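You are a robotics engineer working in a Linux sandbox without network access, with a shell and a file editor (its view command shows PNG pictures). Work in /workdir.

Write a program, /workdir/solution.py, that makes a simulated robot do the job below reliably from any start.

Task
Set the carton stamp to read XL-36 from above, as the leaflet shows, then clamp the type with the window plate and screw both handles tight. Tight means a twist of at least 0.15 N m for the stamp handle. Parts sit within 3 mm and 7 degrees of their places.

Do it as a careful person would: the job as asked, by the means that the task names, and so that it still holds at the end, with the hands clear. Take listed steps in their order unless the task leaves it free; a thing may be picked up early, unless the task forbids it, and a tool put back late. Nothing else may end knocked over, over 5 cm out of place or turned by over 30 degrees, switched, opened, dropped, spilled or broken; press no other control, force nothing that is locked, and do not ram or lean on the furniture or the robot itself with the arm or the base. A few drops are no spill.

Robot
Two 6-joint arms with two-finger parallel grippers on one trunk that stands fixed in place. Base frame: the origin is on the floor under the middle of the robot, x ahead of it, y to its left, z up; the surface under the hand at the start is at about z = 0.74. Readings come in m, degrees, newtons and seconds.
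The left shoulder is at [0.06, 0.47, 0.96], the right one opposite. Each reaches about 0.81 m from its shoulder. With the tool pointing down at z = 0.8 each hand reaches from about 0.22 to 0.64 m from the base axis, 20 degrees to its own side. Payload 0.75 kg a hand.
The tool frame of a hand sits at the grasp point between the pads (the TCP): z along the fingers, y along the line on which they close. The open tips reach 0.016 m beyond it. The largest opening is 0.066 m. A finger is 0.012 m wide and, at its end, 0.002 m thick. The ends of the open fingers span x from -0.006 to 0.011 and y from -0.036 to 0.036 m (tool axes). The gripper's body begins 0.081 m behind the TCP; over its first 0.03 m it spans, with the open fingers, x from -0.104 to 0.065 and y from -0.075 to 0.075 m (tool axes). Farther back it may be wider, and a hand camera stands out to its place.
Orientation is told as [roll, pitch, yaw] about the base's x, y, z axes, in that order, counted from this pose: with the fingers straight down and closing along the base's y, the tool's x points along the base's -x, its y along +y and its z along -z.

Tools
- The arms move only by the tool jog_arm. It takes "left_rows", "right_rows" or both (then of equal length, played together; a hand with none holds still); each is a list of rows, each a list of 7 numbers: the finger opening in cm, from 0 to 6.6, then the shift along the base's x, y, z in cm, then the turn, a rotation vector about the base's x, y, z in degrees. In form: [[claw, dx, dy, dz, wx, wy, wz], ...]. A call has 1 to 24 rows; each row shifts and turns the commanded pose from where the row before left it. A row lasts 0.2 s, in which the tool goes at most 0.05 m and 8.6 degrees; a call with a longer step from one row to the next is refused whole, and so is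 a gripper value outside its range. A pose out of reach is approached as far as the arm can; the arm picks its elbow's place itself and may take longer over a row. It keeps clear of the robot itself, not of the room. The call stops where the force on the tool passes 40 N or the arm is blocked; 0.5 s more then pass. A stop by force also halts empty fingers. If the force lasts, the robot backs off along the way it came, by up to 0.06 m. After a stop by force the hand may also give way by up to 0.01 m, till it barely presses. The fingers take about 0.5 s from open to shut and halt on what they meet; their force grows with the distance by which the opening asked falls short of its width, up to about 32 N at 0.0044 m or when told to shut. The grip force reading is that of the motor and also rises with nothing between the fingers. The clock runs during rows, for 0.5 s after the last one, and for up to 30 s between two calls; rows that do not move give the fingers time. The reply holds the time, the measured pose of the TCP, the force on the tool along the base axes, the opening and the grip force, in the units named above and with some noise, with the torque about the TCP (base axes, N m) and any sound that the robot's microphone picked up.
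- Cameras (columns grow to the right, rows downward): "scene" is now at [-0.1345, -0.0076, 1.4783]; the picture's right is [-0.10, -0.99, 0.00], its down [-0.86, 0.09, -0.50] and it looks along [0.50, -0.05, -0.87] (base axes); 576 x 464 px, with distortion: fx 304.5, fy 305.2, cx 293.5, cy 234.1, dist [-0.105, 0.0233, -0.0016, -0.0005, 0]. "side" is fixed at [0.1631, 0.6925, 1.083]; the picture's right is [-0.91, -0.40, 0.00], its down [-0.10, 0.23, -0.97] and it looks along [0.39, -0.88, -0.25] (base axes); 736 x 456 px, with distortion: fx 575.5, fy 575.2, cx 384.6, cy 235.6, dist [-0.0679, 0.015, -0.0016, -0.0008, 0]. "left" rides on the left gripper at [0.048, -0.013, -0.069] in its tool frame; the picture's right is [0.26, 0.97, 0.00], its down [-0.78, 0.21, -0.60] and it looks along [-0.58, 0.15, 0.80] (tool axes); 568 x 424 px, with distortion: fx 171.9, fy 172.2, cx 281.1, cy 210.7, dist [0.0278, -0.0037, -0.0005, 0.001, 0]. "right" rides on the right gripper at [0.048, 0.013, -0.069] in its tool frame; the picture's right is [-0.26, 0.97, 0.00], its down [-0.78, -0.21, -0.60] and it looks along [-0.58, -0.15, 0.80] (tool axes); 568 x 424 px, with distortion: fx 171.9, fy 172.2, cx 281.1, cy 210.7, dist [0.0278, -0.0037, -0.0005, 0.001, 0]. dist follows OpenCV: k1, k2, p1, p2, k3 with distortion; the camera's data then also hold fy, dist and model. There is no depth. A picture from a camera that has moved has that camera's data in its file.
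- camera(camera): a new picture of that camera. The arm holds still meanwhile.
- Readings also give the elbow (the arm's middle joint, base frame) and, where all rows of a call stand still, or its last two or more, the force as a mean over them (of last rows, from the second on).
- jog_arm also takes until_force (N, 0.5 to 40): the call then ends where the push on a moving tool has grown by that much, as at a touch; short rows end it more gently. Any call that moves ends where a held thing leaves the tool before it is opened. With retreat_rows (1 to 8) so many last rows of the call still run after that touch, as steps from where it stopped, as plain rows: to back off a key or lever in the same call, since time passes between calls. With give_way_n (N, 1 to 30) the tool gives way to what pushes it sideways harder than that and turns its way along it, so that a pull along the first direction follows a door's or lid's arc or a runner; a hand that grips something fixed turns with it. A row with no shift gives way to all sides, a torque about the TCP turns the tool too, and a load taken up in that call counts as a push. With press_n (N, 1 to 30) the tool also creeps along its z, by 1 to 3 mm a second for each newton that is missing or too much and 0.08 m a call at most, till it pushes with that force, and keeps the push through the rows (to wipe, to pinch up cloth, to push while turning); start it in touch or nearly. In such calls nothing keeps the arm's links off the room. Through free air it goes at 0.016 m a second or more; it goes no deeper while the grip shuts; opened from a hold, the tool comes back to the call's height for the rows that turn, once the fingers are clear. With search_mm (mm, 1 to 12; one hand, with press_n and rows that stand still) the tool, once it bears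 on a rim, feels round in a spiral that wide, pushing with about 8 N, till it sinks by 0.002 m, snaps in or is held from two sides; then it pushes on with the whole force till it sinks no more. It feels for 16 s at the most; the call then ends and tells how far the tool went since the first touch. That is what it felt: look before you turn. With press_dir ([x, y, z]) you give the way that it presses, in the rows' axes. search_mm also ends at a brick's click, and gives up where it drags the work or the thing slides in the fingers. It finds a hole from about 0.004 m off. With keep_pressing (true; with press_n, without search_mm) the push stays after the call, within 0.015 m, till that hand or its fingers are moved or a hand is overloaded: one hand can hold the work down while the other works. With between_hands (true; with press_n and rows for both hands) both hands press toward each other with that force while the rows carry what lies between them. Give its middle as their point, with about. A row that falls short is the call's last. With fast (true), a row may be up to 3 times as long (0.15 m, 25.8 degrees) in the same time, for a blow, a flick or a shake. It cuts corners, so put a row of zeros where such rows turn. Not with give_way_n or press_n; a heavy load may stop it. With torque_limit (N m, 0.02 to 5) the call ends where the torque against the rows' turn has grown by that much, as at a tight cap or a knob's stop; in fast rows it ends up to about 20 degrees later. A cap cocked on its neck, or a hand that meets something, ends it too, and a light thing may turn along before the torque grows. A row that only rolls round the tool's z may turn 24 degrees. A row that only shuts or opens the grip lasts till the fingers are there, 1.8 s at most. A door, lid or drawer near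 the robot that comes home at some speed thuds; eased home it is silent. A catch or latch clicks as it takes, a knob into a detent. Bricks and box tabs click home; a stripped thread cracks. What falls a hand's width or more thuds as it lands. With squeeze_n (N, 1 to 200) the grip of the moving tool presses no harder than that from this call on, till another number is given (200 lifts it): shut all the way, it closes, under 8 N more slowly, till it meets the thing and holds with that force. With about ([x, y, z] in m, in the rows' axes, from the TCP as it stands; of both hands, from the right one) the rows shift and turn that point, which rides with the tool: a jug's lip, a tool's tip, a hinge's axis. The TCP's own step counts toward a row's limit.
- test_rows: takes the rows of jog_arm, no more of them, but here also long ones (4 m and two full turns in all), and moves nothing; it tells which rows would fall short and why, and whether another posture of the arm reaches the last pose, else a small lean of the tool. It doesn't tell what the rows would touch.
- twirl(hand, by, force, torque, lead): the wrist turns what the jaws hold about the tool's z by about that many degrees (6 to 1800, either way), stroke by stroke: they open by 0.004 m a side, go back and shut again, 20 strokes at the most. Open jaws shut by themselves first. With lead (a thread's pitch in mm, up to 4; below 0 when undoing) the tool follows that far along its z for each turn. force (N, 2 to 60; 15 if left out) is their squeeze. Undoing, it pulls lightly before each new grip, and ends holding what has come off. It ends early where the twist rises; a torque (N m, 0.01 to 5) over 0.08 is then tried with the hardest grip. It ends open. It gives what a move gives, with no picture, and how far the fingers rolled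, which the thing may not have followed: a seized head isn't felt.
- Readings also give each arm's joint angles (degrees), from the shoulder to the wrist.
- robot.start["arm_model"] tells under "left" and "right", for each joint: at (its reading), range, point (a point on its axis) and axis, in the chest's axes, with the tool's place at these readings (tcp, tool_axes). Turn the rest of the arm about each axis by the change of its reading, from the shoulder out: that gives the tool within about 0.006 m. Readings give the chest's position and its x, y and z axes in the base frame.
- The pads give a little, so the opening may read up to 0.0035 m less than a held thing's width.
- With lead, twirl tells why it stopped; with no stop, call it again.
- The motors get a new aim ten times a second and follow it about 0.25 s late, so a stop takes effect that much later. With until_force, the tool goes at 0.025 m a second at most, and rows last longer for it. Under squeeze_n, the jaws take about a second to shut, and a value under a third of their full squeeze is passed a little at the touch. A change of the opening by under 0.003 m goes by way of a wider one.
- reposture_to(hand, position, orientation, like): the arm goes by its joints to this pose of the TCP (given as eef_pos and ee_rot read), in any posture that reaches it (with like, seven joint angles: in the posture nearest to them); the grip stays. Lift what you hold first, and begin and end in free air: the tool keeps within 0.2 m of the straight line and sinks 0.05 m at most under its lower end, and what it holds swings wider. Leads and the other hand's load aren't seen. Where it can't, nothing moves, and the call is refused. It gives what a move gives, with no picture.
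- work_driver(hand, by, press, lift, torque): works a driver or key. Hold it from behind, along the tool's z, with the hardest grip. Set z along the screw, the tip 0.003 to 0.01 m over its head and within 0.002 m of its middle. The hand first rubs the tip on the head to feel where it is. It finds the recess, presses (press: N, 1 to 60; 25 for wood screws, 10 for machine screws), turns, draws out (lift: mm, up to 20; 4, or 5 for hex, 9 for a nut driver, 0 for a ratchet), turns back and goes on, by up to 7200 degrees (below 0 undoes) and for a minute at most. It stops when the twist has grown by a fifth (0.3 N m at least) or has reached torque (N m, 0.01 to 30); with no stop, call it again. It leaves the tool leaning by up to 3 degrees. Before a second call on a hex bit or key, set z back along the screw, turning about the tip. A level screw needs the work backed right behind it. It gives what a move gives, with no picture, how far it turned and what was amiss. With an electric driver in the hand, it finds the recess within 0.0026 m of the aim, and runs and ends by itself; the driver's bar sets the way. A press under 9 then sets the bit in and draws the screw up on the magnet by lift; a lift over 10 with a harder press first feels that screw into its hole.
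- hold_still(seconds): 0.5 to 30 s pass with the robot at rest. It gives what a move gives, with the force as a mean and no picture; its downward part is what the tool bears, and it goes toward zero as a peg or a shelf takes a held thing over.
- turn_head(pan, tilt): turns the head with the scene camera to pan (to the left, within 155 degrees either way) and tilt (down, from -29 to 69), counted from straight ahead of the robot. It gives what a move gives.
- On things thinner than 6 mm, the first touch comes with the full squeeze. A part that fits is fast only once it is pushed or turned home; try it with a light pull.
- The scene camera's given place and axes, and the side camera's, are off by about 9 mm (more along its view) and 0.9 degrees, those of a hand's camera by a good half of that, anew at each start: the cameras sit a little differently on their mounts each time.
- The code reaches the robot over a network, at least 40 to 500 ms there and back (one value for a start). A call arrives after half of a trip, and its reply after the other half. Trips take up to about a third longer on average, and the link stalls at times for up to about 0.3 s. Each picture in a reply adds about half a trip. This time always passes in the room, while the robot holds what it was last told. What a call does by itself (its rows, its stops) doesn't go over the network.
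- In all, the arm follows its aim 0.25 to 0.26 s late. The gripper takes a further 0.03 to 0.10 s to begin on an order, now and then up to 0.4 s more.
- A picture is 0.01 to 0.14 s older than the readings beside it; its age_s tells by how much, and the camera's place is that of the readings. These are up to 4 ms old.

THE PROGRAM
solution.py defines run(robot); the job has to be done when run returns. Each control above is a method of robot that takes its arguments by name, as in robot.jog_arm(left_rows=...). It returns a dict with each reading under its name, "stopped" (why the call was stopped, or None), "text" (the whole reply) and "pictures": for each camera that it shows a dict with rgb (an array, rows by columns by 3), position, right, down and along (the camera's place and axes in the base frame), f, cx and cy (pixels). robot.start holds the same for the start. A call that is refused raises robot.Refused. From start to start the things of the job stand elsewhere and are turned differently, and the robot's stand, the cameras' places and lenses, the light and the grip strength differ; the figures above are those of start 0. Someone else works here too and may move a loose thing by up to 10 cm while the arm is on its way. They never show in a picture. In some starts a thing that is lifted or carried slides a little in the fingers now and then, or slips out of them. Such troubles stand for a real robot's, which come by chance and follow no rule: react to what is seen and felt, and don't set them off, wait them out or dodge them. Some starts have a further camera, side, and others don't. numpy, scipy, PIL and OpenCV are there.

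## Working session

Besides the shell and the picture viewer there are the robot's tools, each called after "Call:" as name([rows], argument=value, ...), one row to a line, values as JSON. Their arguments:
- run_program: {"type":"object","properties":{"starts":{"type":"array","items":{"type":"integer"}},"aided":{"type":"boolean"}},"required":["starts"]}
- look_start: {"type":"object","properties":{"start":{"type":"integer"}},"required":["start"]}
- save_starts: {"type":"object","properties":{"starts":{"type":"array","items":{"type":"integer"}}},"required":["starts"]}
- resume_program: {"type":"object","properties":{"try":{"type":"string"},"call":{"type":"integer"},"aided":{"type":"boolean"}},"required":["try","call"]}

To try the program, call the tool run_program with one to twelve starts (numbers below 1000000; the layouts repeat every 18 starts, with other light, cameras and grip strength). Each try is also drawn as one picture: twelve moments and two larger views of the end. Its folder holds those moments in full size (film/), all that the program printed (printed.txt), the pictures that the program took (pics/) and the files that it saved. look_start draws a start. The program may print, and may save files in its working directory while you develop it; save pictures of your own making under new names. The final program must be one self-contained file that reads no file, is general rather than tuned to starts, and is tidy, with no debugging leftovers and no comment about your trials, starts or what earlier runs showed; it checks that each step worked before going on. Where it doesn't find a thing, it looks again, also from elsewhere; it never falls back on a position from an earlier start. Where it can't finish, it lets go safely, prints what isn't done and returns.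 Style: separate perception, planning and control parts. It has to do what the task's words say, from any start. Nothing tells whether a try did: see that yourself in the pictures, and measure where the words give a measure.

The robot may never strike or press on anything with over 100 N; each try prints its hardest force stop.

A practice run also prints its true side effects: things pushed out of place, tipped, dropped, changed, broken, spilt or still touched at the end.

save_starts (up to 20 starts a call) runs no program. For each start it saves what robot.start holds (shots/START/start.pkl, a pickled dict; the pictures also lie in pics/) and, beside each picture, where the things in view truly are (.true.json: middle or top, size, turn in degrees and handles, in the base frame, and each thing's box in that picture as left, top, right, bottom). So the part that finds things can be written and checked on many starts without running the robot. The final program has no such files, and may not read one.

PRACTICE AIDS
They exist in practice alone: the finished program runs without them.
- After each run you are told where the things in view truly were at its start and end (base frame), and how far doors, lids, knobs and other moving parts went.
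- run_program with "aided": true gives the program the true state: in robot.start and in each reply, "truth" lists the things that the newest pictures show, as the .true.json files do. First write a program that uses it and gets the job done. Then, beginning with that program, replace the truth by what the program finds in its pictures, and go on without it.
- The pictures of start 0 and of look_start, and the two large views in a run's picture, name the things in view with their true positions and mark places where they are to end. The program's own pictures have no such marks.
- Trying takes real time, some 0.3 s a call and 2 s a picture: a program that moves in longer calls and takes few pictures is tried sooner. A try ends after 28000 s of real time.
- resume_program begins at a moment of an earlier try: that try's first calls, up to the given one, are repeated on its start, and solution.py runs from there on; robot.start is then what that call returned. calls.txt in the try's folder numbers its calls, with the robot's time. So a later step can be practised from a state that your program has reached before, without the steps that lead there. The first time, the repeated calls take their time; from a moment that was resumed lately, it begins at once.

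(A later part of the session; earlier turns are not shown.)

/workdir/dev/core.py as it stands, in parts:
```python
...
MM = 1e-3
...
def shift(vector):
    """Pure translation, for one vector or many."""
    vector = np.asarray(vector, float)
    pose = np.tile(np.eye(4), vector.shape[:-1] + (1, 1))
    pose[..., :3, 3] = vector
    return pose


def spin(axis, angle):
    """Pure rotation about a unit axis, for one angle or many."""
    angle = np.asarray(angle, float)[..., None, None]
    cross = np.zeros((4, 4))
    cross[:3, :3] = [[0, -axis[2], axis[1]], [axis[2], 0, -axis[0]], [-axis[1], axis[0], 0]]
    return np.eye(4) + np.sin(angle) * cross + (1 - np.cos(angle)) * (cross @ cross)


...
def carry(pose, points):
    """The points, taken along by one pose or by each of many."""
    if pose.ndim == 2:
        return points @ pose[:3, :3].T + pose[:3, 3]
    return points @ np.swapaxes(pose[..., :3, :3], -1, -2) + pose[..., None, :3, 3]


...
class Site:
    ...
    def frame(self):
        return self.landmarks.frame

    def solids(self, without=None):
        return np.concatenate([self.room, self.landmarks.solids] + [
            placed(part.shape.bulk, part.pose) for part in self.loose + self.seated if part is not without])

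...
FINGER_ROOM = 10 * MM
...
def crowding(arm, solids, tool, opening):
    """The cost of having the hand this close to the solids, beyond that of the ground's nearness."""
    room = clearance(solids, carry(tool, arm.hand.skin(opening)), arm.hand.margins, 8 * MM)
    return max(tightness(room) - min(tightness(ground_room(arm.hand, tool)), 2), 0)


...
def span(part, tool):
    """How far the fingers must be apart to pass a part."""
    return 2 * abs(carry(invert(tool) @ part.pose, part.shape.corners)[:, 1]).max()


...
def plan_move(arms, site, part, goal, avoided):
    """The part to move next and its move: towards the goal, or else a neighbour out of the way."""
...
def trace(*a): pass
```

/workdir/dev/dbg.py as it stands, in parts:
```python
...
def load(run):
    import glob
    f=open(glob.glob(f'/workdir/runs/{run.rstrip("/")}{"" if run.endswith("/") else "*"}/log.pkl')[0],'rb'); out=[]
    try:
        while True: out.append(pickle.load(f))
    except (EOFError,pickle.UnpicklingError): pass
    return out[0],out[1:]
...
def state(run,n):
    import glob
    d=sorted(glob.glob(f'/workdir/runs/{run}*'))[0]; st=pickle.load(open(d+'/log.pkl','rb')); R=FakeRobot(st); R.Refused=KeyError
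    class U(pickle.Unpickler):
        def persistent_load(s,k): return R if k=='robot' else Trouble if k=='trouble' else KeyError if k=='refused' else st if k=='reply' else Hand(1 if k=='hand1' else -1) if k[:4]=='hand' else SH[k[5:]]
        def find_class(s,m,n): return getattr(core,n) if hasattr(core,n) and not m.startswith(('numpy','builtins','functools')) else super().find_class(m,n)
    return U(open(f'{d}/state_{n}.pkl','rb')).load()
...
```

View /workdir/tmp/a.png

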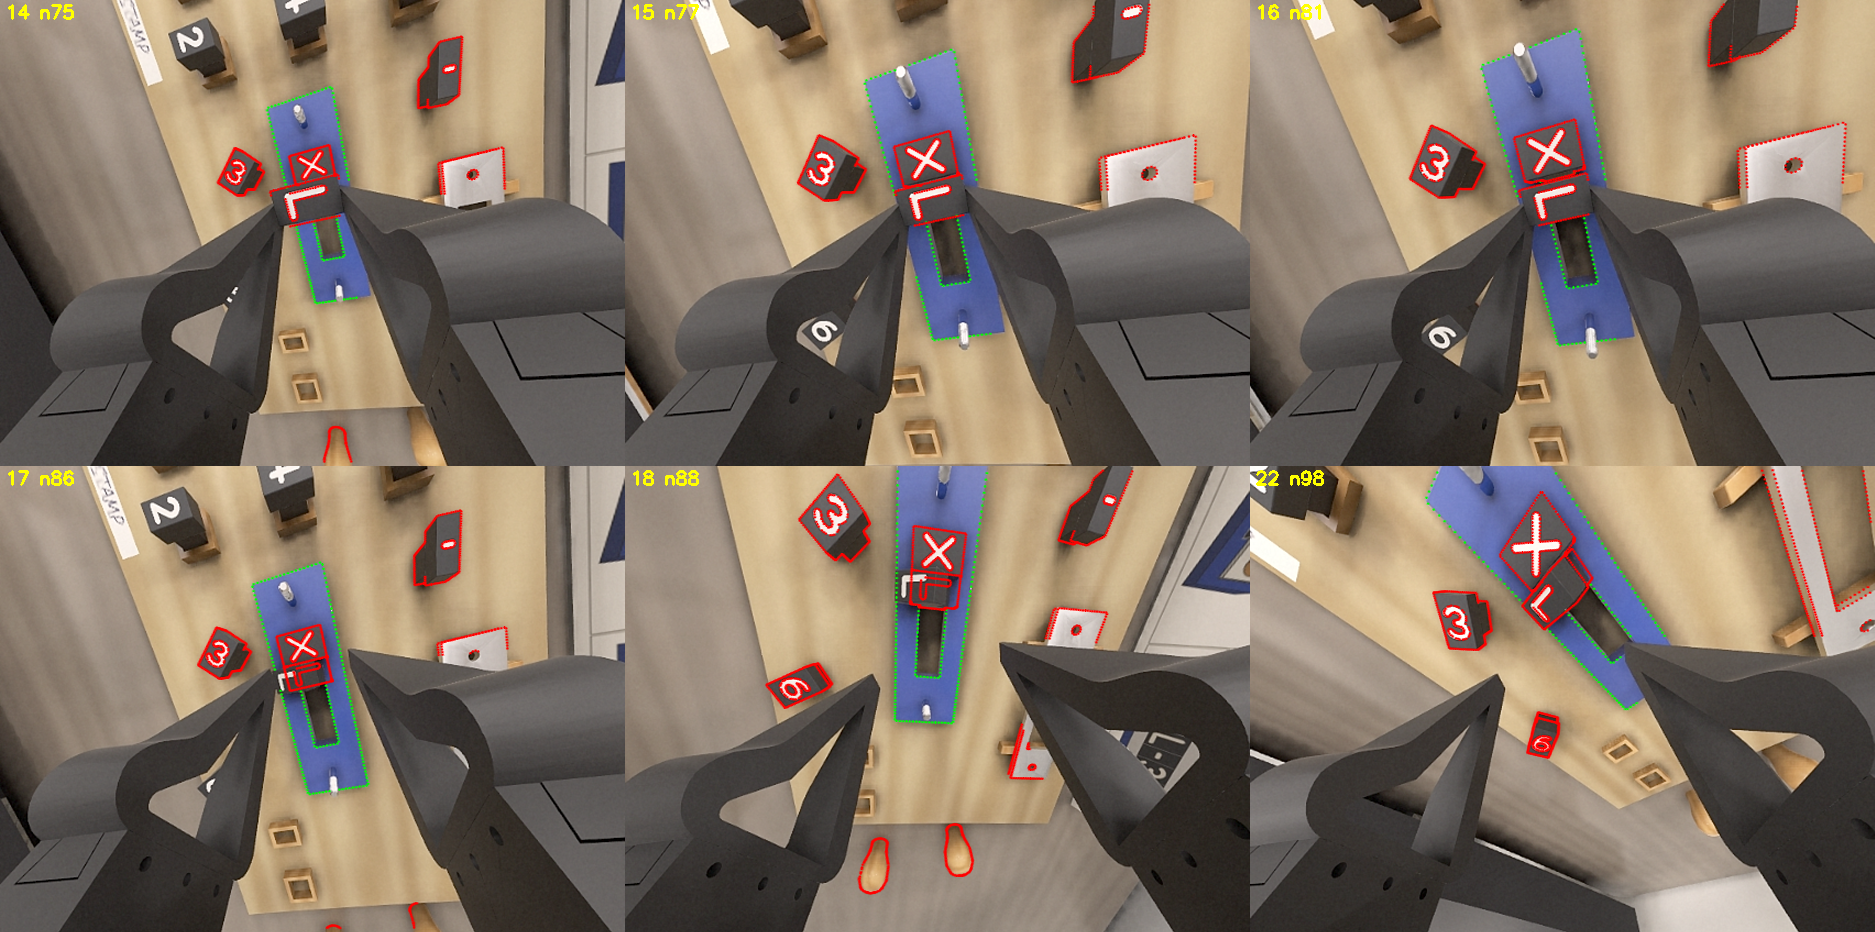

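```bash
cd /workdir; cat > tmp/q.py <<'E'
import sys; sys.path.insert(0,'/workdir/dev')
from dbg import *
st,log=load('035_start424/')
log=[l for l in log if 'refused' not in l[2]]
for i in range(74,89):
    n,k,r=log[i-1]
    tr=[t for t in r.get('truth',[]) if 'letter l' in t['name'] or 'frame' in t['name']] if r.get('truth') else None
    print(i,n,r.get('time'),r.get('right_eef_pos'),r.get('right_ft_force'),r.get('right_width'),r.get('right_joint angles'))
    if n=='camera': print('    ',tr)
E
python tmp/q.py; grep -h "slid" runs/03[345]_*/trace.txt | awk '{$1="";$2="";print}' | tr -d '[]' | awk '{print $2,$3,$4}' | sort -k3 -n | tail -12
```

```text
74 jog_arm 187.0 [0.5203, -0.0177, 0.8573] [-16.3, -12.3, -0.3] 0.0307 [38.0, 57.5, 0.0, 39.6, 23.5, 66.4, 122.5]
75 camera None None None None None
     [{'name': 'letter l type', 'centre': [0.519, -0.008, 0.834], 'size': [0.018, 0.032, 0.032], 'yaw': -90.0, 'tilt': 0, 'foot_top_z': [0.818, 0.85]}, {'name': 'stamp frame', 'centre': [0.52, -0.02, 0.775], 'size': [0.18, 0.054, 0.049], 'yaw': -90.0, 'tilt': 0, 'foot_top_z': [0.751, 0.8]}]
76 jog_arm 190.2 [0.5229, -0.0161, 0.813] [3.4, 2.8, 1.0] 0.0307 [38.0, 61.2, 0.0, 40.9, 24.5, 61.6, 120.1]
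77 camera None None None None None
     [{'name': 'letter l type', 'centre': [0.521, -0.006, 0.79], 'size': [0.018, 0.032, 0.032], 'yaw': -90.0, 'tilt': 1, 'foot_top_z': [0.774, 0.806]}, {'name': 'stamp frame', 'centre': [0.52, -0.02, 0.775], 'size': [0.18, 0.054, 0.049], 'yaw': -90.0, 'tilt': 0, 'foot_top_z': [0.751, 0.8]}]
78 jog_arm 192.4 [0.5203, -0.019, 0.807] [-4.7, -3.6, 0.1] 0.0307 [38.0, 61.2, 0.0, 41.8, 24.3, 61.6, 120.4]
79 jog_arm 194.0 [0.5222, -0.0193, 0.811] [-11.0, -8.2, -0.6] 0.0307 [37.8, 61.2, 0.0, 41.2, 24.2, 62.1, 120.7]
80 jog_arm 196.4 [0.5217, -0.018, 0.8039] [-14.7, -11.3, 1.1] 0.0307 [38.1, 61.3, 0.0, 42.3, 24.0, 60.3, 120.2]
81 camera None None None None None
     [{'name': 'letter l type', 'centre': [0.52, -0.008, 0.781], 'size': [0.018, 0.032, 0.032], 'yaw': -90.0, 'tilt': 1, 'foot_top_z': [0.765, 0.797]}, {'name': 'stamp frame', 'centre': [0.52, -0.02, 0.775], 'size': [0.18, 0.054, 0.049], 'yaw': -90.0, 'tilt': 0, 'foot_top_z': [0.751, 0.8]}]
82 jog_arm 199.2 [0.528, -0.014, 0.8078] [-8.0, -7.0, 7.5] 0.0307 [37.9, 62.0, 0.0, 40.7, 24.8, 59.7, 119.6]
83 jog_arm 202.2 [0.5309, -0.0136, 0.8075] [-13.4, -12.4, 11.9] 0.0307 [37.9, 62.9, 0.0, 38.9, 24.3, 60.5, 120.4]
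84 jog_arm 203.4 [0.5258, -0.0095, 0.8006] [0.6, -0.5, 4.3] 0.0409 [38.4, 63.5, 0.0, 38.8, 24.4, 60.3, 120.4]
85 jog_arm 205.6 [0.5274, -0.0081, 0.8405] [22.4, 17.5, -3.2] 0.0409 [38.4, 60.5, 0.0, 37.2, 23.5, 63.7, 122.4]
86 camera None None None None None
     [{'name': 'letter l type', 'centre': [0.516, -0.005, 0.777], 'size': [0.018, 0.032, 0.032], 'yaw': -90.0, 'tilt': 37, 'foot_top_z': [0.755, 0.799]}, {'name': 'stamp frame', 'centre': [0.52, -0.02, 0.775], 'size': [0.18, 0.054, 0.049], 'yaw': -90.0, 'tilt': 0, 'foot_top_z': [0.751, 0.8]}]
87 jog_arm 208.4 [0.5208, -0.0533, 0.8472] [17.1, 13.6, -2.9] 0.0658 [37.9, 53.1, 0.0, 47.8, 14.6, 65.0, 104.0]
88 camera None None None None None
     [{'name': 'letter l type', 'centre': [0.516, -0.005, 0.777], 'size': [0.018, 0.032, 0.032], 'yaw': -90.0, 'tilt': 37, 'foot_top_z': [0.755, 0.799]}, {'name': 'stamp frame', 'centre': [0.52, -0.02, 0.775], 'size': [0.18, 0.054, 0.049], 'yaw': -90.0, 'tilt': 0, 'foot_top_z': [0.751, 0.8]}]
0.1 0.6 2.4
0.3 0.2 2.4
0.4 -0.5 2.4
0.6 0.4 2.5
0.1 0.4 2.6
-0.1 0.7 2.7
0.5 0.9 3.1
0.9 0.6 3.3
0.7 1.4 3.6
0.7 0.8 4.7
-0.2 0.7 7.4
9.6 1.4 17.3
```

```bash
cd /workdir; cat > tmp/j1.py <<'E'
import sys,glob,re; sys.path.insert(0,'/workdir/dev')
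from dbg import *
for d in sorted(glob.glob('runs/03[345]_*')):
    run=d.split('/')[1]+'/'
    st,log=load(run); log=[l for l in log if 'refused' not in l[2]]
    L=open(d+'/trace.txt').read().split('\n')
    for i,l in enumerate(L):
        if ' slid ' in l:
            n=int(l.split()[0]); n0=int(L[i-1].split()[0])
            k=log[n-1][1]; h='left' if 'left_rows' in k else 'right'
            P=[np.array(log[m-1][2][h+'_eef_pos'])/MM for m in range(n0-1,n+1) if m!=n0]
            J=[np.delete(log[m-1][2][h+'_joint angles'],2) for m in range(n0-1,n+1) if m!=n0]
            s=[float(x) for x in re.findall(r'-?\d+\.\d*',l.split('slid')[1])]
            print(run[4:-1],h[0],L[i-1].split()[-1],len(P),P[1]-P[0],P[-1]-P[1],'z1 %.1f'%(s[2]-(P[-1]-P[1])[2]),s[:3],'el',J[0][2],(J[1]-J[0])[1:3])
E
python tmp/j1.py > tmp/j1.txt; wc -l tmp/j1.txt; awk '{for(i=1;i<=NF;i++) if($i=="z1") print $(i+1),$0}' tmp/j1.txt | sort -n | tail -14 | cut -c1-170;  awk '{for(i=1;i<=NF;i++) if($i=="z1") print int($(i+1))}' tmp/j1.txt | sort -n | uniq -c
```

```text
177 tmp/j1.txt
3.9 start418 r -3.5 3 [  0.2   0.7 -10.3] [ 0.   3.2 -2.6] z1 3.9 [0.3, 0.5, 1.3] el 43.4 [ 1.2 -0.4]
4.3 start400 r -2.9 3 [  0.4   0.4 -11. ] [-0.2 -0.3 -3.7] z1 4.3 [-0.5, -0.3, 0.6] el 41.5 [ 1.1 -0.1]
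4.3 start415 r -3.9 3 [ 0.5  2.3 -9.6] [ 0.5  0.9 -3.6] z1 4.3 [0.2, -0.3, 0.7] el 44.7 [ 1.  -0.1]
4.5 start411 r -7.0 3 [ 0.7  0.  -6.7] [0.2 4.8 0.2] z1 4.5 [0.7, 0.8, 4.7] el 46.0 [ 0.7 -0.1]
4.5 start415 r -6.2 3 [ 0.8  2.  -7.1] [-0.3  0.  -3.7] z1 4.5 [0.1, -0.2, 0.8] el 55.7 [ 1.1 -0.8]
4.8 start402 r -2.7 3 [  0.5   0.1 -10.4] [ 0.5  3.3 -3.7] z1 4.8 [0.7, 0.2, 1.1] el 49.6 [0.9 0. ]
4.8 start408 r -5.2 3 [-0.1  3.2 -8. ] [ 0.5  0.6 -3. ] z1 4.8 [1.3, -0.5, 1.8] el 52.3 [ 1.1 -0.4]
5.1 start425 r -3.0 3 [ 0.   1.9 -9.9] [ 0.6  3.  -2.8] z1 5.1 [0.5, 0.2, 2.3] el 46.6 [ 1.1 -0.1]
5.3 start413 r -4.9 3 [ 0.6  3.4 -7.4] [ 0.3  0.6 -5. ] z1 5.3 [-0.3, 0.3, 0.3] el 45.3 [ 1.4 -1.1]
5.4 start419 r -4.6 3 [-0.4  4.4 -7.9] [ 0.3  0.7 -5.6] z1 5.4 [0.1, -0.4, -0.2] el 48.6 [ 1.3 -0.8]
5.8 start404 r -2.7 3 [ 0.7  2.2 -9.5] [ 0.3  1.8 -3.4] z1 5.8 [0.3, 0.2, 2.4] el 46.3 [ 1.6 -1.3]
7.9 start426 r -2.7 3 [-0.1  4.4 -7.4] [ 0.2  0.6 -0.5] z1 7.9 [-0.2, 0.7, 7.4] el 44.1 [ 0.9 -0.4]
8.2 start410 r -3.5 3 [-0.2  4.7 -6.2] [ 0.2  0.7 -5.5] z1 8.2 [-0.1, 0.7, 2.7] el 47.6 [ 1.2 -1. ]
17.6 start424 r -3.7 3 [6.3 4.  3.9] [ 2.9  0.4 -0.3] z1 17.6 [9.6, 1.4, 17.3] el 42.3 [ 0.7 -1.6]
     73 0
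     46 1
     22 2
     23 3
      6 4
      4 5
      1 7
      1 8
      1 17
```

```bash
cd /workdir; cat > tmp/q.py <<'E'
import sys; sys.path.insert(0,'/workdir/dev')
from dbg import *
job=state('035_start424',103); cell=job.cell; site=cell.site
part=[p for p in site.loose if p.shape.name=='L'][0]
print(part.pose, part.askew)
place=shift(16.1*MM*Y)@spin(Z,-np.pi/2)
part,move=plan_move(cell.arms,site,part,site.frame@place,[])
tool=move.source@move.grasp; arm=move.arm
print(tool, move.width, span(part,tool))
for o in (-4,-2,-1,0,2,8): print(o,crowding(arm,site.solids(part),tool,span(part,tool)+FINGER_ROOM+o*MM))
print(part.centre/MM, carry(move.source,part.shape.centre)/MM)
E
python tmp/q.py; cat src/e_motion.py
```

```text
[[ 0.    0.81 -0.59  0.  ]
 [-1.   -0.   -0.    0.02]
 [-0.    0.59  0.81  0.01]
 [ 0.    0.    0.    1.  ]] True
[[ 0.   -0.81  0.59 -0.02]
 [-1.    0.    0.    0.02]
 [-0.   -0.59 -0.81  0.04]
 [ 0.    0.    0.    1.  ]] 0.032 0.031999999999995504
-4 inf
-2 inf
-1 inf
0 1.7654062078375417
2 inf
8 1.5824825683538715
[-4.6  15.24 25.81] [-4.6  15.24 25.81]
# ======================================================================================
# Planning: reach, clearance, viewpoints and routes
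# ======================================================================================

LOWEST_JOINTS = np.array([-120, -60, 28, -165, 12, -168]) * DEG
HIGHEST_JOINTS = np.array([120, 69, 150, 165, 123, 168]) * DEG
TRAVEL_HEIGHT = 66 * MM
DOWN = spin(Y, np.pi)


def leaning(azimuth, tilt, roll):
    """The tool pointing down with its wrist leaning to the azimuth; roll 0 puts its camera low."""
    return spin(Z, azimuth + np.pi) @ spin(Y, -tilt) @ DOWN @ spin(Z, roll)


def strain(joints):
    """How awkward postures are: 0 when easy, 1 at a joint's limit, infinite beyond."""
    room = np.minimum(joints - LOWEST_JOINTS, HIGHEST_JOINTS - joints)
    easy = np.array([10, 8, 18, 20, 15, 15]) * DEG
    return np.where(room.min(-1) < 0, np.inf, (np.clip(1 - room / easy, 0, 1) ** 2).max(-1))


def passable(path):
    """Whether the postures keep near the joints' limits and follow each other without a leap."""
    beyond = np.maximum(LOWEST_JOINTS - path, path - HIGHEST_JOINTS)
    return (beyond < np.maximum(beyond[0], 0) + 6 * DEG).all() and (abs(np.diff(path, axis=0)) < 40 * DEG).all()


def effort(start, joints):
    """Roughly the seconds that it takes to go from one posture to others."""
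    return (abs(joints - start) * (3.5, 3.5, 2, 1.6, 1.6, 1.6)).max(-1)


def nearby(solids, points, margin):
    """The solids that may come within the margin of the points."""
    corners = np.array(list(itertools.product(*zip(points.min(0), points.max(0)))))
    heights = corners @ solids[..., :3].reshape(-1, 3).T + solids[..., 3].ravel()
    return solids[heights.min(0).reshape(solids.shape[:2]).max(-1) < margin]


def clearance(solids, points, margins=0.0, enough=0.025):
    """The smallest gap between the solids and points with margins round them."""
    margins, smallest = np.broadcast_to(margins, len(points)), enough
    low = points[:, 2] < TRAVEL_HEIGHT
    for chosen in (low, ~low):
        near = nearby(solids, points[chosen], enough) if chosen.any() else ()
        if len(near):
            smallest = min(smallest, (distances(near, points[chosen]).min(-1) - margins[chosen]).min())
    return smallest


def viewpoint(arm, solids, target, distance, sideways=None):
    """A tool pose from which the hand's camera sees the target well; or None.

    The camera looks down at it or, given a level direction, aslant from that side.
    """
    azimuths, tilts, rolls, ranges = np.array(list(itertools.product(
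        np.arange(0, 360, 20) * DEG, np.arange(5, 66, 12) * DEG, np.arange(0, 360, 30) * DEG,
        distance * np.array([1, 1.25, 1.6])))).T
    tools = leaning(azimuths, tilts, rolls)
    sight = tools[:, :3, :3] @ unit(np.array([-0.12, -0.05 * arm.chain.sign, 1]))
    tools[:, :3, 3] = target - sight * ranges[:, None] - tools[:, :3, :3] @ arm.calibration.mount[:3, 3]
    joints = arm.calibration.joints(tools)
    wanted = -Z if sideways is None else -unit(sideways + Z)
    costs = (3 * strain(joints) + 0.5 * effort(arm.joints, joints) + 25 * (1 - sight @ wanted)
             + 8 * (ranges / distance - 1))
    skin = arm.hand.skin(WIDEST_OPENING)
    for index in np.argsort(costs)[:300]:
        points = carry(tools[index], skin)
        if (np.isfinite(costs[index]) and points[:, 2].min() > TRAVEL_HEIGHT - 6 * MM
                and clearance(solids, points) > 0.02):
            return tools[index]
    return None


def straight(arm, start, goal, point=np.zeros(3)):
    """Postures that take a point of the tool along a line while the tool turns evenly."""
    pivot = carry(start, point)
    step = gap(goal, start, pivot)
    count = 2 + int(max(np.linalg.norm(step[:3]) / (5 * MM), np.linalg.norm(step[3:]) / (2 * DEG)))
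    return arm.calibration.joints(np.array([nudge(start, share * step, pivot)
                                            for share in np.linspace(0, 1, count)]))


def lifting(arm, goal):
    """Postures straight up to a goal, as nearly as the joints' limits allow."""
    return np.clip(straight(arm, arm.tool, goal), np.minimum(LOWEST_JOINTS - 4 * DEG, arm.joints),
                   np.maximum(HIGHEST_JOINTS + 2 * DEG, arm.joints))


def hovering(arm, site, tool, load=NO_POINTS):
    """The tool pose, raised until the hand and its load can travel: over the stamp and all loose parts."""
    points = carry(tool, np.vstack([arm.hand.skin(0), arm.hand.skin(WIDEST_OPENING), load]))
    lift, stamp = max(TRAVEL_HEIGHT - points[:, 2].min(), 0), screens_of(site.seated)
    while clearance(stamp, points + lift * Z) < 14 * MM:
        lift += 4 * MM
    return shift(lift * Z) @ tool


def route(arm, site, goal, load):
    """Postures that lift the hand and its load (points in the tool frame), cross over, go down."""
    skin, solids = np.vstack([arm.hand.skin(0), arm.hand.skin(WIDEST_OPENING), load]), site.solids()

    def raised(joints, height):
        tools = arm.calibration.tool(joints)
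        lowest = carry(tools, skin)[..., 2].min(-1)
        lifted = arm.calibration.joints(shift(np.maximum(height - lowest, 0)[..., None] * Z) @ tools)
        return np.clip(joints + wrap(lifted - joints), LOWEST_JOINTS - 4 * DEG, HIGHEST_JOINTS + 2 * DEG)

    start = lifting(arm, hovering(arm, site, arm.tool, load))[-1]
    end = arm.calibration.joints(hovering(arm, site, goal, load))
    for height, drawn_in in itertools.product(TRAVEL_HEIGHT + np.array([0, 0.045, 0.09]), (0, 1, 2)):
        first, last = raised(start, height), raised(end, height)
        shares = np.linspace(0, 1, 6 + int(8 * effort(first, last)))[:, None]
        bow = drawn_in * np.sin(np.pi * shares) * np.array([0, -14, 18, 0, 0, 0]) * DEG
        across = raised(first + shares * (last - first) + bow, height)
        gaps = [clearance(solids, carry(tool, skin)) for tool in arm.calibration.tool(across)]
        if min(gaps) >= min(12 * MM, gaps[0] - MM, gaps[-1] - MM):
            return np.vstack([straight(arm, arm.tool, arm.calibration.tool(first)), across,
                              straight(arm, arm.calibration.tool(last), goal)])
    raise Trouble(f"no clear way for the {arm.name} hand")


def paced(chain, path, speed):
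    """One posture to a row along the path, with a gentle start and stop."""
    if not passable(path):
        raise Trouble("a move is out of the arm's reach")
    tools = chain.tool(path)
    shifts = np.linalg.norm(np.diff(tools[:, :3, 3], axis=0), axis=1)
    turns = Rotation.from_matrix(tools[1:, :3, :3] @ np.swapaxes(tools[:-1, :3, :3], 1, 2)).magnitude()
    progress = np.r_[0, np.cumsum(np.maximum(shifts / (0.2 * speed), turns / (7.6 * DEG)) + 1e-9)]
    count = int(np.ceil(progress[-1] + 0.9))
    paces = np.minimum(np.minimum(np.arange(count), np.arange(count)[::-1]) * 0.5 + 0.5, 1)
    marks = np.cumsum(paces) / paces.sum() * progress[-1]
    return np.array([np.interp(marks, progress, joint) for joint in path.T]).T
```

```bash
cd /workdir; grep -n "class Type" -A48 src/b_models.py; grep -n "class Hand(" -B1 -A50 src/b_models.py; grep -n "^class Hand" src/b_models.py; python - <<'E'
import glob
for d in sorted(glob.glob('/workdir/runs/03[345]_*')):
    L=[l for l in open(d+'/trace.txt') if ' look ' not in l]
    n=sum(1 for a,b in zip(L,L[1:]) if ' move ' in a and ' move ' in b)
    if n: print(d[-12:],n,end='; ')
E
```

```text
331:class Type(Shape):
332-    """A T-shaped type with a white sign on its head; it reads along x."""
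333-
334-    STROKE = 3.6 * MM
335-
336-    def __init__(self, name, width, strokes, turns=(0,)):
337-        xs = both(width / 2)
338-        head, stem, rubber = box(xs, both(16), (18, 32)), box(xs, both(10), (2, 18)), box(xs, both(8.7), (0, 2))
339-        aslant = [(0, side * np.sin(68 * DEG), np.cos(68 * DEG)) for side in (1, -1)]
340-        leanings = [way for way in itertools.product(range(-2, 3), repeat=3) if np.abs(way).max() == 2]
341-        super().__init__(name, "dark", [head, stem, rubber], [Z, X, -X, *aslant, -Z], leanings,
342-                         [Grip(Y, 23.5 * MM * Z, 32 * MM, 1 * MM), Grip(X, 21 * MM * Z, width * MM, 4 * MM),
343-                          Grip(Z, 16 * MM * Z, 32 * MM, 2 * MM)], turns)
344-        self.width, self.seen_pieces = width * MM, [head, stem]
345-        self.strokes = [np.c_[np.reshape(stroke, (-1, 2)) * MM, np.full(len(stroke) // 2, TYPE_TOP)]
346-                        for stroke in strokes]
347-        half = [(10, 2), (10, 18), (16, 18), (16, 32)]
348-        self.edges, self.faces = prism_edges(xs, half + [(-y, z) for y, z in half[::-1]], 1.2 * MM)
349-        self.sign = self._sign_outline()
350-
351-    def _sign_outline(self):
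352-        middle = Outline.along([pair for stroke in self.strokes for pair in zip(stroke, stroke[1:])], 0.4 * MM)
353-        ends = np.array([stroke[end] for stroke in self.strokes for end in (0, -1)])
354-        across = unit(np.cross(middle.steps[1::3], Z))
355-        fan = spin(Z, np.arange(10) * 36 * DEG)[:, :3, 0]
356-        outward = np.vstack([across, -across, np.tile(fan, (len(ends), 1))])
357-        points = np.vstack([middle.points[1::3]] * 2 + [np.repeat(ends, 10, 0)]) + outward * self.STROKE / 2
358-        room = np.linalg.norm(points[:, None] - middle.points, axis=-1).min(1)
359-        return Outline(points, 1.2 * MM * np.cross(outward, Z), -outward)[room > 0.47 * self.STROKE]
360-
361-    def outline(self, eye):
362-        edges = silhouette(self.edges, self.faces, eye)
363-        return edges + self.sign if unit(eye - TYPE_TOP * Z)[2] > 0.2 else edges
364-
365-
366-class Handle(Shape):
367-    """A pear-shaped wooden knob with a threaded hole in its foot."""
368-
369-    PROFILE = [(10.45, 0), (10.35, 5), (10.8, 10), (12.35, 16), (16, 26.5), (16, 39.5), (12.8, 45.5), (6, 49)]
370-    CORE = [(9.6, 0), (10, 11), (14.9, 26.5), (14.9, 39.5), (12, 45.5)]
371-
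372-    def __init__(self):
373-        pieces = [post(rings, 16) for rings in zip(self.PROFILE, self.PROFILE[1:])]
374-        super().__init__("handle", "orange", pieces, [Z, (np.sin(78 * DEG), 0, np.cos(78 * DEG)), X],
375-                         spin(Y, np.arange(0, 181, 15) * DEG)[:, :3, 2],
376-                         [Grip(Y, BULB_HEIGHT * Z, 2 * BULB_RADIUS, 8 * MM)], np.arange(24) * 15 * DEG)
377-        self.seen_pieces = pieces
378-        self.solids = solids_of([post(rings) for rings in zip(self.CORE, self.CORE[1:])])
379-        corners = np.array([(0, 0)] + self.PROFILE + [(0, 49)]) * MM
125:class Hand:
366:class Handle(Shape):
033_start400 2; 033_start401 3; 033_start402 3; 033_start403 3; 033_start404 2; 033_start405 2; 033_start406 4; 033_start407 4; 033_start408 2; 033_start409 3; 033_start410 3; 033_start411 3; 034_start412 4; 034_start413 3; 034_start414 4; 034_start415 5; 034_start416 2; 034_start417 1; 034_start418 2; 034_start419 2; 034_start420 3; 034_start421 2; 034_start422 6; 034_start423 2; 035_start424 120; 035_start425 4; 035_start426 1; 035_start427 2; 035_start428 2; 035_start429 3; 035_start430 3; 035_start431 3; 035_start432 4; 035_start433 4; 035_start434 3; 035_start435 3; 
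```

```bash
cd /workdir; for r in 034_start422 034_start415; do grep -v " look " runs/$r/trace.txt | grep -A1 " move " | grep -B1 -A1 " move " | grep " move \|--\|at grasp" | cut -c1-110 | head -40; echo; done; sed -n 125,175p src/b_models.py
```

```text
  26    68 move L left False [126.4 287.1  -2. ] False [-70. 300. -11.]
  32    81 at grasp [ 0.4 -0.  -0.8  0.   0.5  0. ]
--
  44   107 move X right False [-175.4  -96.4    3.5] False [-184.  -60.  -11.]
  49   122 at grasp [-0.9  0.6 -0.4 -0.4  0.1 -0.1]
--
  59   141 move X left True [-184.4  -59.3    4.8] True [ 0.  36.3  0. ]
  67   159 at grasp [ 0.9 -0.7  1.7 -0.  -0.  -0.3]
--
  74   170 move X left True [-196.    19.4    4.9] True [ 0.  36.3  0. ]
  79   183 at grasp [ 0.2 -0.  -0.8  0.  -0.1 -0.3]
--
  99   218 move L left False [-71.  298.2   4.9] True [-184.  165.  -11.]
 105   232 at grasp [-0.2  0.2  0.6  0.5  0.5 -0.1]
--
 113   247 move L right True [-183.9  162.5    5. ] True [ 0.  16.1  0. ]
 119   263 move L right True [-184.4  161.9    4.9] True [ 0.  16.1  0. ]
 124   272 at grasp [ 0.1  0.3 -0.2  0.1 -0.1  0.1]
--
 142   307 move - right True [-125.7 -197.8   15.9] True [0.  0.6 0. ]
 146   315 at grasp [ 0.2 -0.2 -0.6 -0.  -0.1 -0.1]
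--
 160   338 move 3 left False [146.2  60.1  15.9] True [-70. -60.   0.]
 167   357 move 3 left False [146.   59.8  15.8] True [-70. -60.   0.]
 172   370 at grasp [ 0.8  0.4 -0.5 -0.1 -0.1  0.1]
--
 183   395 move 3 right True [-70.9 -62.2  16. ] True [  0.  -15.4   0. ]
 189   411 at grasp [-0.2  0.7 -0.8  0.1 -0.3  0.4]
--
 203   439 move 6 left False [ 55.8 217.8  15.8] True [-184.   75.  -11.]
 209   456 at grasp [ 0.9 -0.3  1.3  0.1 -0.2 -0.1]
--
 217   473 move 6 right True [-184.8   74.7    5. ] True [  0.  -35.1   0. ]
 223   487 move 6 right True [-185.9   75.2    5. ] True [  0.  -35.1   0. ]
 229   498 at grasp [ 0.3  0.8 -1.1  0.6 -0.3  0.2]
--
 251   538 move plate right True [120.3 -70.3  12.4] True [ 0.  0. 35.]
 258   558 at grasp [ 0.6 -0.8  0.9 -0.2  0.2 -0.2]
--
 277   588 move handle left True [-91.   29.9  24.5] True [ 0. 70. 43.]

  19    45 move X right True [-119.9   37.7   15.9] True [ 0.  36.3  0. ]
  25    60 at grasp [-0.5 -0.7 -0.8 -0.3  0.1 -0.2]
--
  50   112 move L left False [126.7 276.7   4.9] True [-70.  75.   0.]
  55   124 at grasp [-0.7 -0.8  0.7 -0.3  0.2 -0.1]
--
  63   139 move L right True [-71.2  75.8  16. ] True [ 0.  16.1  0. ]
  69   153 move L right True [-71.8  75.8  15.9] True [ 0.  16.1  0. ]
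  73   161 at grasp [-0.6 -1.2 -0.5 -0.2 -0.1  0.3]
--
  91   192 move - right True [-131.3  -51.8   15.9] True [0.  0.6 0. ]
  96   200 at grasp [-0.2  0.5 -0.  -0.1  0.2 -0.2]
--
 110   222 move 3 left False [-59.7 294.9   5. ] True [-70.  75.   0.]
 115   233 move 3 left False [-60.  294.7   4.9] True [-70.  75.   0.]
 119   240 at grasp [-0.5 -0.4  0.2 -0.1 -0.2 -0.1]
--
 127   255 move 3 right True [-67.7  71.8  16. ] True [  0.  -15.4   0. ]
 133   269 move 3 right True [-68.5  70.7  15.9] True [  0.  -15.4   0. ]
 138   277 at grasp [ 0.6 -0.2 -0.5  0.3 -0.4 -0.1]
--
 152   297 move 6 left False [-111.5  242.8   15.8] True [-70.  75.   0.]
 158   311 at grasp [ 1.1  0.2  0.9  0.2  0.  -0.1]
--
 167   330 move 6 right True [-71.7  74.5  16. ] True [  0.  -35.1   0. ]
 173   344 move 6 right True [-72.6  73.4  15.9] True [  0.  -35.1   0. ]
 179   354 at grasp [ 0.7  0.1  0.3 -0.2  0.   0.3]
--
 199   382 move plate right True [119.9 -70.5  12.8] True [ 0.  0. 35.]
 205   399 at grasp [-0.9 -0.2  0.2 -0.2  0.6  0.2]
--
 232   436 move handle right True [  56.9 -152.    24.5] True [ 0. 70. 43.]
 236   446 at grasp [ 0.9 -0.6 -0.1 -0.2 -0.2 -0.2]
--
 255   481 move handle right False [-228.8 -169.2    4.4] False [-184. -150.  -11.]
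 261   496 move handle right False [-228.3 -169.1    4.4] False [-184. -150.  -11.]
 265   503 at grasp [ 0.9  0.3  0.4  0.1 -0.3  0.1]
--
 275   522 move handle right True [-184.3 -151.1   13.5] True [  0. -70.  43.]
 280   534 at grasp [ 0.9  0.5 -0.   0.3 -0.4  0.3]

class Hand:
    """The shape of a hand in its tool frame."""

    SECTIONS = [((-1.5, 9.5), (0, 2.6), 15.5), ((-16, 17.5), (0, 19.5), -25),
                ((-25, 28), (0, 31), -48), ((-20, 22), (0, 31), -78)]
    TIP = np.array([4, 0, 15.5]) * MM

    def __init__(self, sign):
        sections = [box(xs, ys, [z]) for xs, ys, z in self.SECTIONS]
        self.finger = [np.vstack(pair) for pair in zip(sections, sections[1:])]
        body = [box(both(18), both(75), (-92, -81)), box(both(32), both(75), (-103, -92)),
                box((30, 68), both(14, 13 * sign), (-100, -68)),
                box((-115, -30), both(24), (-137, -95)), box((-35, 30), both(35), (-230, -100))]
        finger = np.vstack([skin_of(self.finger[:1], 5 * MM), skin_of(self.finger[1:], 10 * MM)])
        body = skin_of(body, 16 * MM)
        self._skin = np.vstack([finger, finger * (1, -1, 1), body])
        self._sides = np.outer(np.repeat([0.5, -0.5, 0], [len(finger), len(finger), len(body)]), Y)
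        self.margins = np.interp(self._skin[:, 2], [-0.08, -0.02, 0.01], [7 * MM, 2 * MM, 0])
        self.extremes = ConvexHull(self._skin[:, ::2]).vertices

    def skin(self, opening):
        return self._skin + opening * self._sides

    def in_sight(self, opening):
        """The pieces that the hand's own camera sees: the fingers and their rail."""
        pieces = [piece + opening / 2 * Y for piece in self.finger]
        return pieces + [piece * (1, -1, 1) for piece in pieces] + [box((-40, -5), both(80), (-100, -75))]


class Fingertips:
    """The edges of the empty fingers that a hand's camera sees against the background."""

    solids = ()

    def __init__(self, opening):
        far, near, outer, far_root, outer_root = np.array(
            [(-1.1, 0, 15.5), (9.3, 0, 15.5), (8.4, 2.6, 15.5), (-13.3, 3.3, -18),
             (15.6, 16.6, -18)]) * MM + opening / 2 * Y
        segments = np.array([(far, near), (near, outer), (far, far_root), (outer, outer_root)])
        brighter = np.array([Z, Z, -X - Y, X + Y])
        mirror = (1, -1, 1)
        self.edges = Outline.along(np.vstack([segments, segments * mirror]), 1.2 * MM,
                                   np.vstack([brighter, brighter * mirror]))

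    def outline(self, eye):
        return self.edges


def rim_edges(sides, outside, spacing):
    """The outline of a rectangle round the origin, brighter outside it (1) or inside (-1)."""
    return Outline.along(sides, spacing, [outside * unit((start + end) * (1, 1, 0)) for start, end in sides])
```

```bash
cd /workdir; for r in 429 431 435 432 434; do echo == $r; awk '/handle snug|handle tight/{f=1} f' runs/035_start$r/trace.txt | grep " turn \| step \| frame \|mishap" | awk '{ if($3=="turn") printf "%s ", $8; else if ($3=="step") printf "\n%s %s: ", $6,$8; else printf "[%s] ", $3 }'; echo; done; cat tmp/t8.py tmp/t11.py
```

```text
== 429

right snug: 0.04 -0.01 -0.02 -0.08 -0.06 -0.03 -0.07 -0.05 -0.10 -0.09 -0.07 [frame] 0.01 -0.05 -0.02 0.01 -0.03 0.06 0.16 0.21 0.30 
left tight: [frame] 0.03 -0.02 -0.01 -0.01 0.06 0.03 0.02 0.03 0.11 [frame] 0.06 0.04 0.10 0.05 0.10 0.06 0.20 0.18 0.37 
right tight: [frame] 0.29 0.28 0.16 [frame] 0.40 
== 431

right snug: 0.05 0.07 0.10 0.04 0.03 0.07 0.03 0.06 0.09 0.03 0.03 0.04 0.06 0.10 0.14 0.09 0.18 0.14 0.19 0.18 0.27 
left tight: [frame] -0.08 -0.00 0.05 0.07 0.05 0.07 0.12 [frame] 0.06 0.03 0.03 0.02 0.11 0.10 0.13 [frame] 0.14 0.18 0.23 0.24 0.37 
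right tight: [frame] 0.41 
== 435

right snug: [frame] 0.05 0.06 0.03 0.02 0.04 0.08 0.05 0.04 0.05 -0.02 0.04 0.03 0.00 0.03 0.06 0.03 0.04 0.07 0.12 0.13 0.20 0.23 
left tight: 0.09 0.02 0.07 0.06 -0.02 -0.05 -0.00 0.04 0.04 [frame] 0.15 0.06 0.11 0.09 0.05 0.04 0.06 0.10 0.16 [frame] 0.13 0.33 0.21 0.07 0.21 0.30 0.23 0.15 0.11 0.40 
right tight: [frame] 0.23 0.13 0.23 0.41 
== 432

right snug: -0.03 -0.07 -0.08 -0.06 -0.06 -0.03 -0.05 0.02 -0.01 0.00 0.01 [frame] -0.01 0.01 0.06 0.06 0.13 0.19 0.15 0.19 0.25 
left tight: -0.09 -0.08 -0.09 -0.07 -0.01 -0.07 -0.01 0.04 0.05 0.03 [frame] -0.02 -0.01 0.08 0.08 0.15 0.37 
right tight: [frame] 0.46 
== 434

right snug: 0.01 0.05 0.08 0.06 0.05 0.05 0.05 0.10 0.04 0.06 0.09 0.06 0.11 0.05 0.03 0.12 0.11 0.17 0.20 0.20 0.23 
left tight: -0.11 -0.03 0.02 -0.00 0.06 0.06 0.03 0.02 0.13 [frame] 0.01 0.02 0.06 0.08 0.12 0.15 0.13 0.43 
right tight: [frame] 0.49 
import sys,glob; sys.path.insert(0,'/workdir/dev')
from dbg import *
# per screwing step: joint lags behind the command, torque reading, true advance of the handle
OUT=[]
for d in [d for p in sys.argv[1:] for d in sorted(glob.glob(f'/workdir/runs/{p}*'))]:
    run=d.split('/')[-1]; st,log=load(run+'/'); log=[l for l in log if 'refused' not in l[2]]
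    arms={n:Arm(FakeRobot(st),n) for n in('left','right')}; cmd={}; info={}; yaw={}
    for i,(n,k,r) in enumerate(log):
        if n=='reposture_to':
            T=shift(k['position']); T[:3,:3]=Rotation.from_euler('xyz',k['orientation'],degrees=True).as_matrix(); cmd[k['hand']]=T@DOWN
        if n=='jog_arm':
            h='left' if 'left_rows' in k else 'right'; a=arms[h]
            for row in k[h+'_rows']:
                T=cmd[h].copy(); T[:3,3]+=np.array(row[1:4])/100; T[:3,:3]=Rotation.from_rotvec(row[4:],degrees=True).as_matrix()@T[:3,:3]; cmd[h]=T
            a._read(r)
            if r['stopped']: cmd[h]=tool_read(r,h)
            qc=a.chain.joints(invert(a.shoulder)@cmd[h]); tool=tool_read(r,h)
            info[i+1]=dict(hand=h,lag=(qc-a.joints+np.pi)%(2*np.pi)-np.pi,q=a.joints,load=a.chain.loads(a.joints),tool=tool,torque=np.array(r[h+'_torque']),force=np.array(r[h+'_ft_force']),grip=r[h+'_finger_force'],sign=a.chain.sign,width=r[h+'_width'])
    def angles(T):
        F=[t for t in T or [] if t['name']=='window plate']
        return {('left' if h['centre'][1]>F[0]['centre'][1] else 'right'):(-(h['yaw']-F[0]['yaw']),F[0]['yaw']) for h in T if h['name']=='stamp handle'} if F else {}
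    side=None; stroke=0
    for line in open(d+'/trace.txt'):
        l=line.split()
        if len(l)<3: continue
        if l[2]=='step' and l[3]=='screwing': side=l[5]; grade=l[-1]
        if side and l[2]=='look': stroke+=1
        if side and l[2]=='turn':
            n=int(l[0]); A=angles(log[n-1][2].get('truth')); B=angles(log[n-2][2].get('truth'))
            adv=(A[side][0]-B[side][0]+180)%360-180 if side in A and side in B else np.nan
            OUT.append(dict(info[n],before=info.get(n-1),before2=info.get(n-2),run=run,n=n,side=side,grade=grade,by=float(l[3]),reading=float(l[7]),adv=adv,stroke=stroke,frame=A[side][1] if side in A else np.nan))
pickle.dump(OUT,open('/workdir/tmp/twist.pkl','wb')); print(len(OUT))
import sys,glob,itertools; sys.path.insert(0,'/workdir/dev')
from dbg import *
D=[o for o in pickle.load(open('/workdir/tmp/twist.pkl','rb')) if o['grade']!='down']
for o in D:
    s=o['sign']; o['roll']=(o['lag'][5]+np.cos(o['q'][4])*o['lag'][3])*s/DEG; o['tw']=o['roll']*.15/-o['tool'][2,2]
for (run,side),G in itertools.groupby(D,key=lambda o:(o['run'],o['side'])):
    G=list(G)
    if G[-1]['grade']=='snug' and len(sys.argv)<2: continue
    first=next((i for i,o in enumerate(G) if o['tw']>.13),len(G)); G=G[max(first-1,0):]; out=[]; st=G[0]['stroke']; f=G[0]['frame']
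    for o in G:
        if o['stroke']!=st: out.append('|'); st=o['stroke']
        out.append('%d'%round(100*o['tw'])+('s' if o['adv']<o['by']*.35 else 'p' if o['adv']<o['by']*.72 else '')+('F' if abs(o['frame']-f)>1.5 else '')); f=o['frame']
    print(run[-3:],side[0],'g%.0f'%max(o['grip'] for o in G),*out)
```

```bash
cd /workdir; grep -v " look " runs/032_start312/trace.txt | head -40 | cut -c1-130; cat dev/inj.py; cat tmp/k1.py; cat dev/t.py
```

```text
   0     0 step finding the stamp
   4     4 inject plan {'X': 2, 'handle': 0}
  10    14 calibrated left 3 [-0.4 -0.  -0.2  2.1  0.3 -0.2] [ 0.7  0.8 -3.4]
  17    38 calibrated right 3 [ 0.5  0.1 -0.2 -2.3  3.2  5.3] [-5.4  2.1  8.5]
  17    38 step setting the type X
  19    48 move X left True [62.2 -4.2 15.8] True [ 0.  36.3  0. ]
  25    62 at grasp [ 0.9  0.5 -0.4  0.3  0.3  0.2]
  26    64 gripped 30.8 32.0
  29    70 held X 0.86/37 0.86/37 [-0.9 -0.  -0.3 -0.4 -0.2  0. ] False
  32    74 INJECTED X [-0.9 31.6 75.1]
  32    74 mishap the left arm stopped: (emulated slip)
  71   149 frame 0.88/70 0.89/71 [ 0.   0.1 -0.1]
  75   160 frame 0.76/176 0.93/214 [ 0.6  0.2 -0. ]
  77   168 frame 0.88/105 0.88/106 [-0.5 -0.4 -0.1]
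  79   194 frame 0.06/5 0.99/73 [-0.6 -0.5  0.1]
  90   223 frame 0.85/78 0.83/76 [ 1.8  1.6 -0.3]
  93   236 frame 0.91/86 0.97/90 [ 0.1  1.3 -0.3]
 103   257 frame 0.84/62 0.92/69 [ 0.1  0.2 -0.1]
 109   276 frame 0.91/144 0.91/144 [-0.  -0.3 -0. ]
 129   319 frame 0.92/28 0.91/27 [-0.2  0.3 -0.2]
 143   346 frame 0.90/188 0.95/201 [-0.   0.4 -0.1]
 145   349 frame 0.46/13 0.96/27 [0.7 0.  0. ]
 147   352 frame 0.73/136 0.91/169 [-0.7 -0.  -0.1]
 151   365 frame 0.90/54 0.90/54 [0.9 0.9 0.1]
 157   385 frame 0.80/26 0.92/30 [ 1.4 -0.3 -0.7]
 159   389 frame 0.89/35 0.90/35 [ 0.9  0.7 -0.2]
 168   407 error Traceback (most recent call last):
  File "solution.py", line 2291, in carry_out
    self.persist(step)
    ~~~~~~~~~~~~^^^^^^
  File "solution.py", line 2307, in persist
    return step()
  File "solution.py", line 2317, in install
    part = cell.find(shape)
  File "solution.py", line 2066, in find
    raise Lost(f"the {shape.name} is not to be found")
<run_path>.Lost: the X is not to be found

# dev only: emulates a part leaving the fingers, to practise the recovery
_G=None; _PLAN={}; _SEEN={}
def _jog(s,**k):
    global _G
    call=Recorder.__getattr__(s,'jog_arm')
    if _G is None:
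        _G=np.random.default_rng(int(np.asarray(s.start['pictures']['scene']['rgb']).sum()))
        for name in INJECT(_G): _PLAN[name]=int(_G.choice([0,1,1,1,2]))
        trace('inject plan',_PLAN)
    h=_J[0].cell.hold
    key=next(x for x in k if x.endswith('_rows')); rows=k[key]
    if h is None or h.shape.name not in _PLAN or len(rows)<5: return call(**k)
    _PLAN[h.shape.name]-=1
    if _PLAN[h.shape.name]>=0: return call(**k)
    del _PLAN[h.shape.name]
    cut=int(_G.integers(2,len(rows)-1)); r=call(**{key:rows[:cut]})
    call(**{key:[[min(100*h.arm.opening+1.6,6.6),0,0,0,0,0,0]]*3})
    r=dict(call(**{key:[[0,0,0,0,0,0,0]]})); r['stopped']='(emulated slip)'
    h.arm._read(r); trace('INJECTED',h.shape.name,h.part.centre/MM)
    return r
Recorder.jog_arm=_jog
def INJECT(g): return [str(g.choice(['X','L','-','3','6'])),str(g.choice(['plate','plate','handle']))]
import sys,glob; sys.path.insert(0,'/workdir/dev')
from dbg import *
np.set_printoptions(precision=1)
def site_of(v,O):
    d=v.d; s=Site(shift(O)); s.landmarks=Landmarks(d['frame']); s.seated=[Part(SH[a],p) for a,p in d['seated']]; s.loose=[Part(SH[a],p,g) for a,p,g in d['loose']]
    for p in s.seated+s.loose: p.inspected=True
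    return s
if __name__=='__main__':
    r=sys.argv[1]; st,V=views(r+'/'); y0=[t for t in st['truth'] if t['name']=='stamp board'][0]['centre'][1]; O=np.array([.52,y0,.751]); ims=[]
    for i in map(int,sys.argv[2:]):
        v=V[i]; s=site_of(v,O); s.upsets=1; old=list(s.loose); t0=time.time(); s.update(v); im=canvas(v,1.1)
        for p in s.loose:
            if p not in old:
                T=min(v.truth,key=lambda t:np.linalg.norm(t['centre']-O-p.centre))
                print(i,'%.0fs'%(time.time()-t0),p.shape.name,p.askew,p.centre/MM,'tilt %.0f'%np.degrees(np.arccos(p.pose[2,2])),'|',T['name'],(T['centre']-O)/MM,T.get('tilt')); overlay(im,v,p.shape,p.pose,1.1,(0,0,255))
        ims.append(im)
    sheet(ims,3)
# tracing tail: trace() goes to trace.txt, views to views.pkl, job state to state_N.pkl
np.set_printoptions(precision=1,suppress=True,linewidth=220)
import os as _os, traceback as _tb
_R=None; _F=open('trace.txt','w'); _V=[]; _J=[]; _t0=_time.time()
def trace(tag,*a):
    if tag=='look':
        v,arm=a[:2]; h=_J[0].cell.hold; site=_J[0].cell.site
        _V.append(dict(n=_R.n,pose=v.pose,tool=arm.tool,opening=arm.opening,mount=arm.calibration.mount,ok=a[2],frame=site.frame,held=h and (h.shape.name,h.part.pose),loose=[(p.shape.name,p.pose,p.range) for p in site.loose],seated=[(p.shape.name,p.pose) for p in site.seated]))
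        _pickle.dump(_V,open('views.pkl','wb')); a=(len(_V)-1,arm.name[0])+a[2:]
    if tag in('step','move','mishap'): save_state()
    print(f"{_R.n:4d} {_R.last['time']:5.0f} {tag}",*[np.round(x,1) if isinstance(x,(float,np.floating)) else x for x in a],file=_F,flush=True)
_SH={s.name:s for s in [HANDLE,PLATE]+TYPES+SPARES}; _SH.update(Board=BOARD,Frame=FRAME)
_CL=('Assembly','Job','Workcell','Arm','Chain','Calibration','Site','Part','Hold','Landmarks','Outline')
class _P(_pickle.Pickler):
    def persistent_id(s,o):
        if o is _R: return 'robot'
        if o is _R.Refused: return 'refused'
        if isinstance(o,Shape): return 'shape'+o.name
        if o is BOARD or o is FRAME: return 'shape'+type(o).__name__
        if isinstance(o,Hand): return 'hand%d'%(o is _J[0].cell.arms[1].hand)
        if isinstance(o,dict) and 'pictures' in o: return 'reply'
        if o is Trouble: return 'trouble'
class _U(_pickle.Unpickler):
    def persistent_load(s,k): return _R if k=='robot' else Trouble if k=='trouble' else _R.Refused if k=='refused' else _R.start if k=='reply' else Hand(1 if k=='hand1' else -1) if k[:4]=='hand' else _SH[k[5:]]
    def find_class(s,m,n): return globals()[n] if n in _CL else super().find_class(m,n)
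def save_state():
    import sys,types
    m=sys.modules.setdefault(Job.__module__,types.ModuleType(Job.__module__))
    for k in _CL: setattr(m,k,globals()[k])
    _P(open(f'state_{_R.n}.pkl','wb')).dump(_J[0])
_run=run; _init=Job.__init__
def _job_init(s,robot): _init(s,robot); _J.append(s)
Job.__init__=_job_init
def resume(path):
    job=_U(open(path,'rb')).load(); _J.append(job); return job
def run(robot):
    global _R
    _R=Recorder(robot)
    try: (main if 'main' in globals() else _run)(_R)
    except Exception: print(_tb.format_exc()[-900:]); print(_tb.format_exc(),file=_F,flush=True)
    L=open('trace.txt').read().splitlines()
    print('calls',_R.n,'sim',_R.last['time'],'real %.0f'%(_time.time()-_t0),'mishaps',[l[11:70] for l in L if ' mishap ' in l])
```

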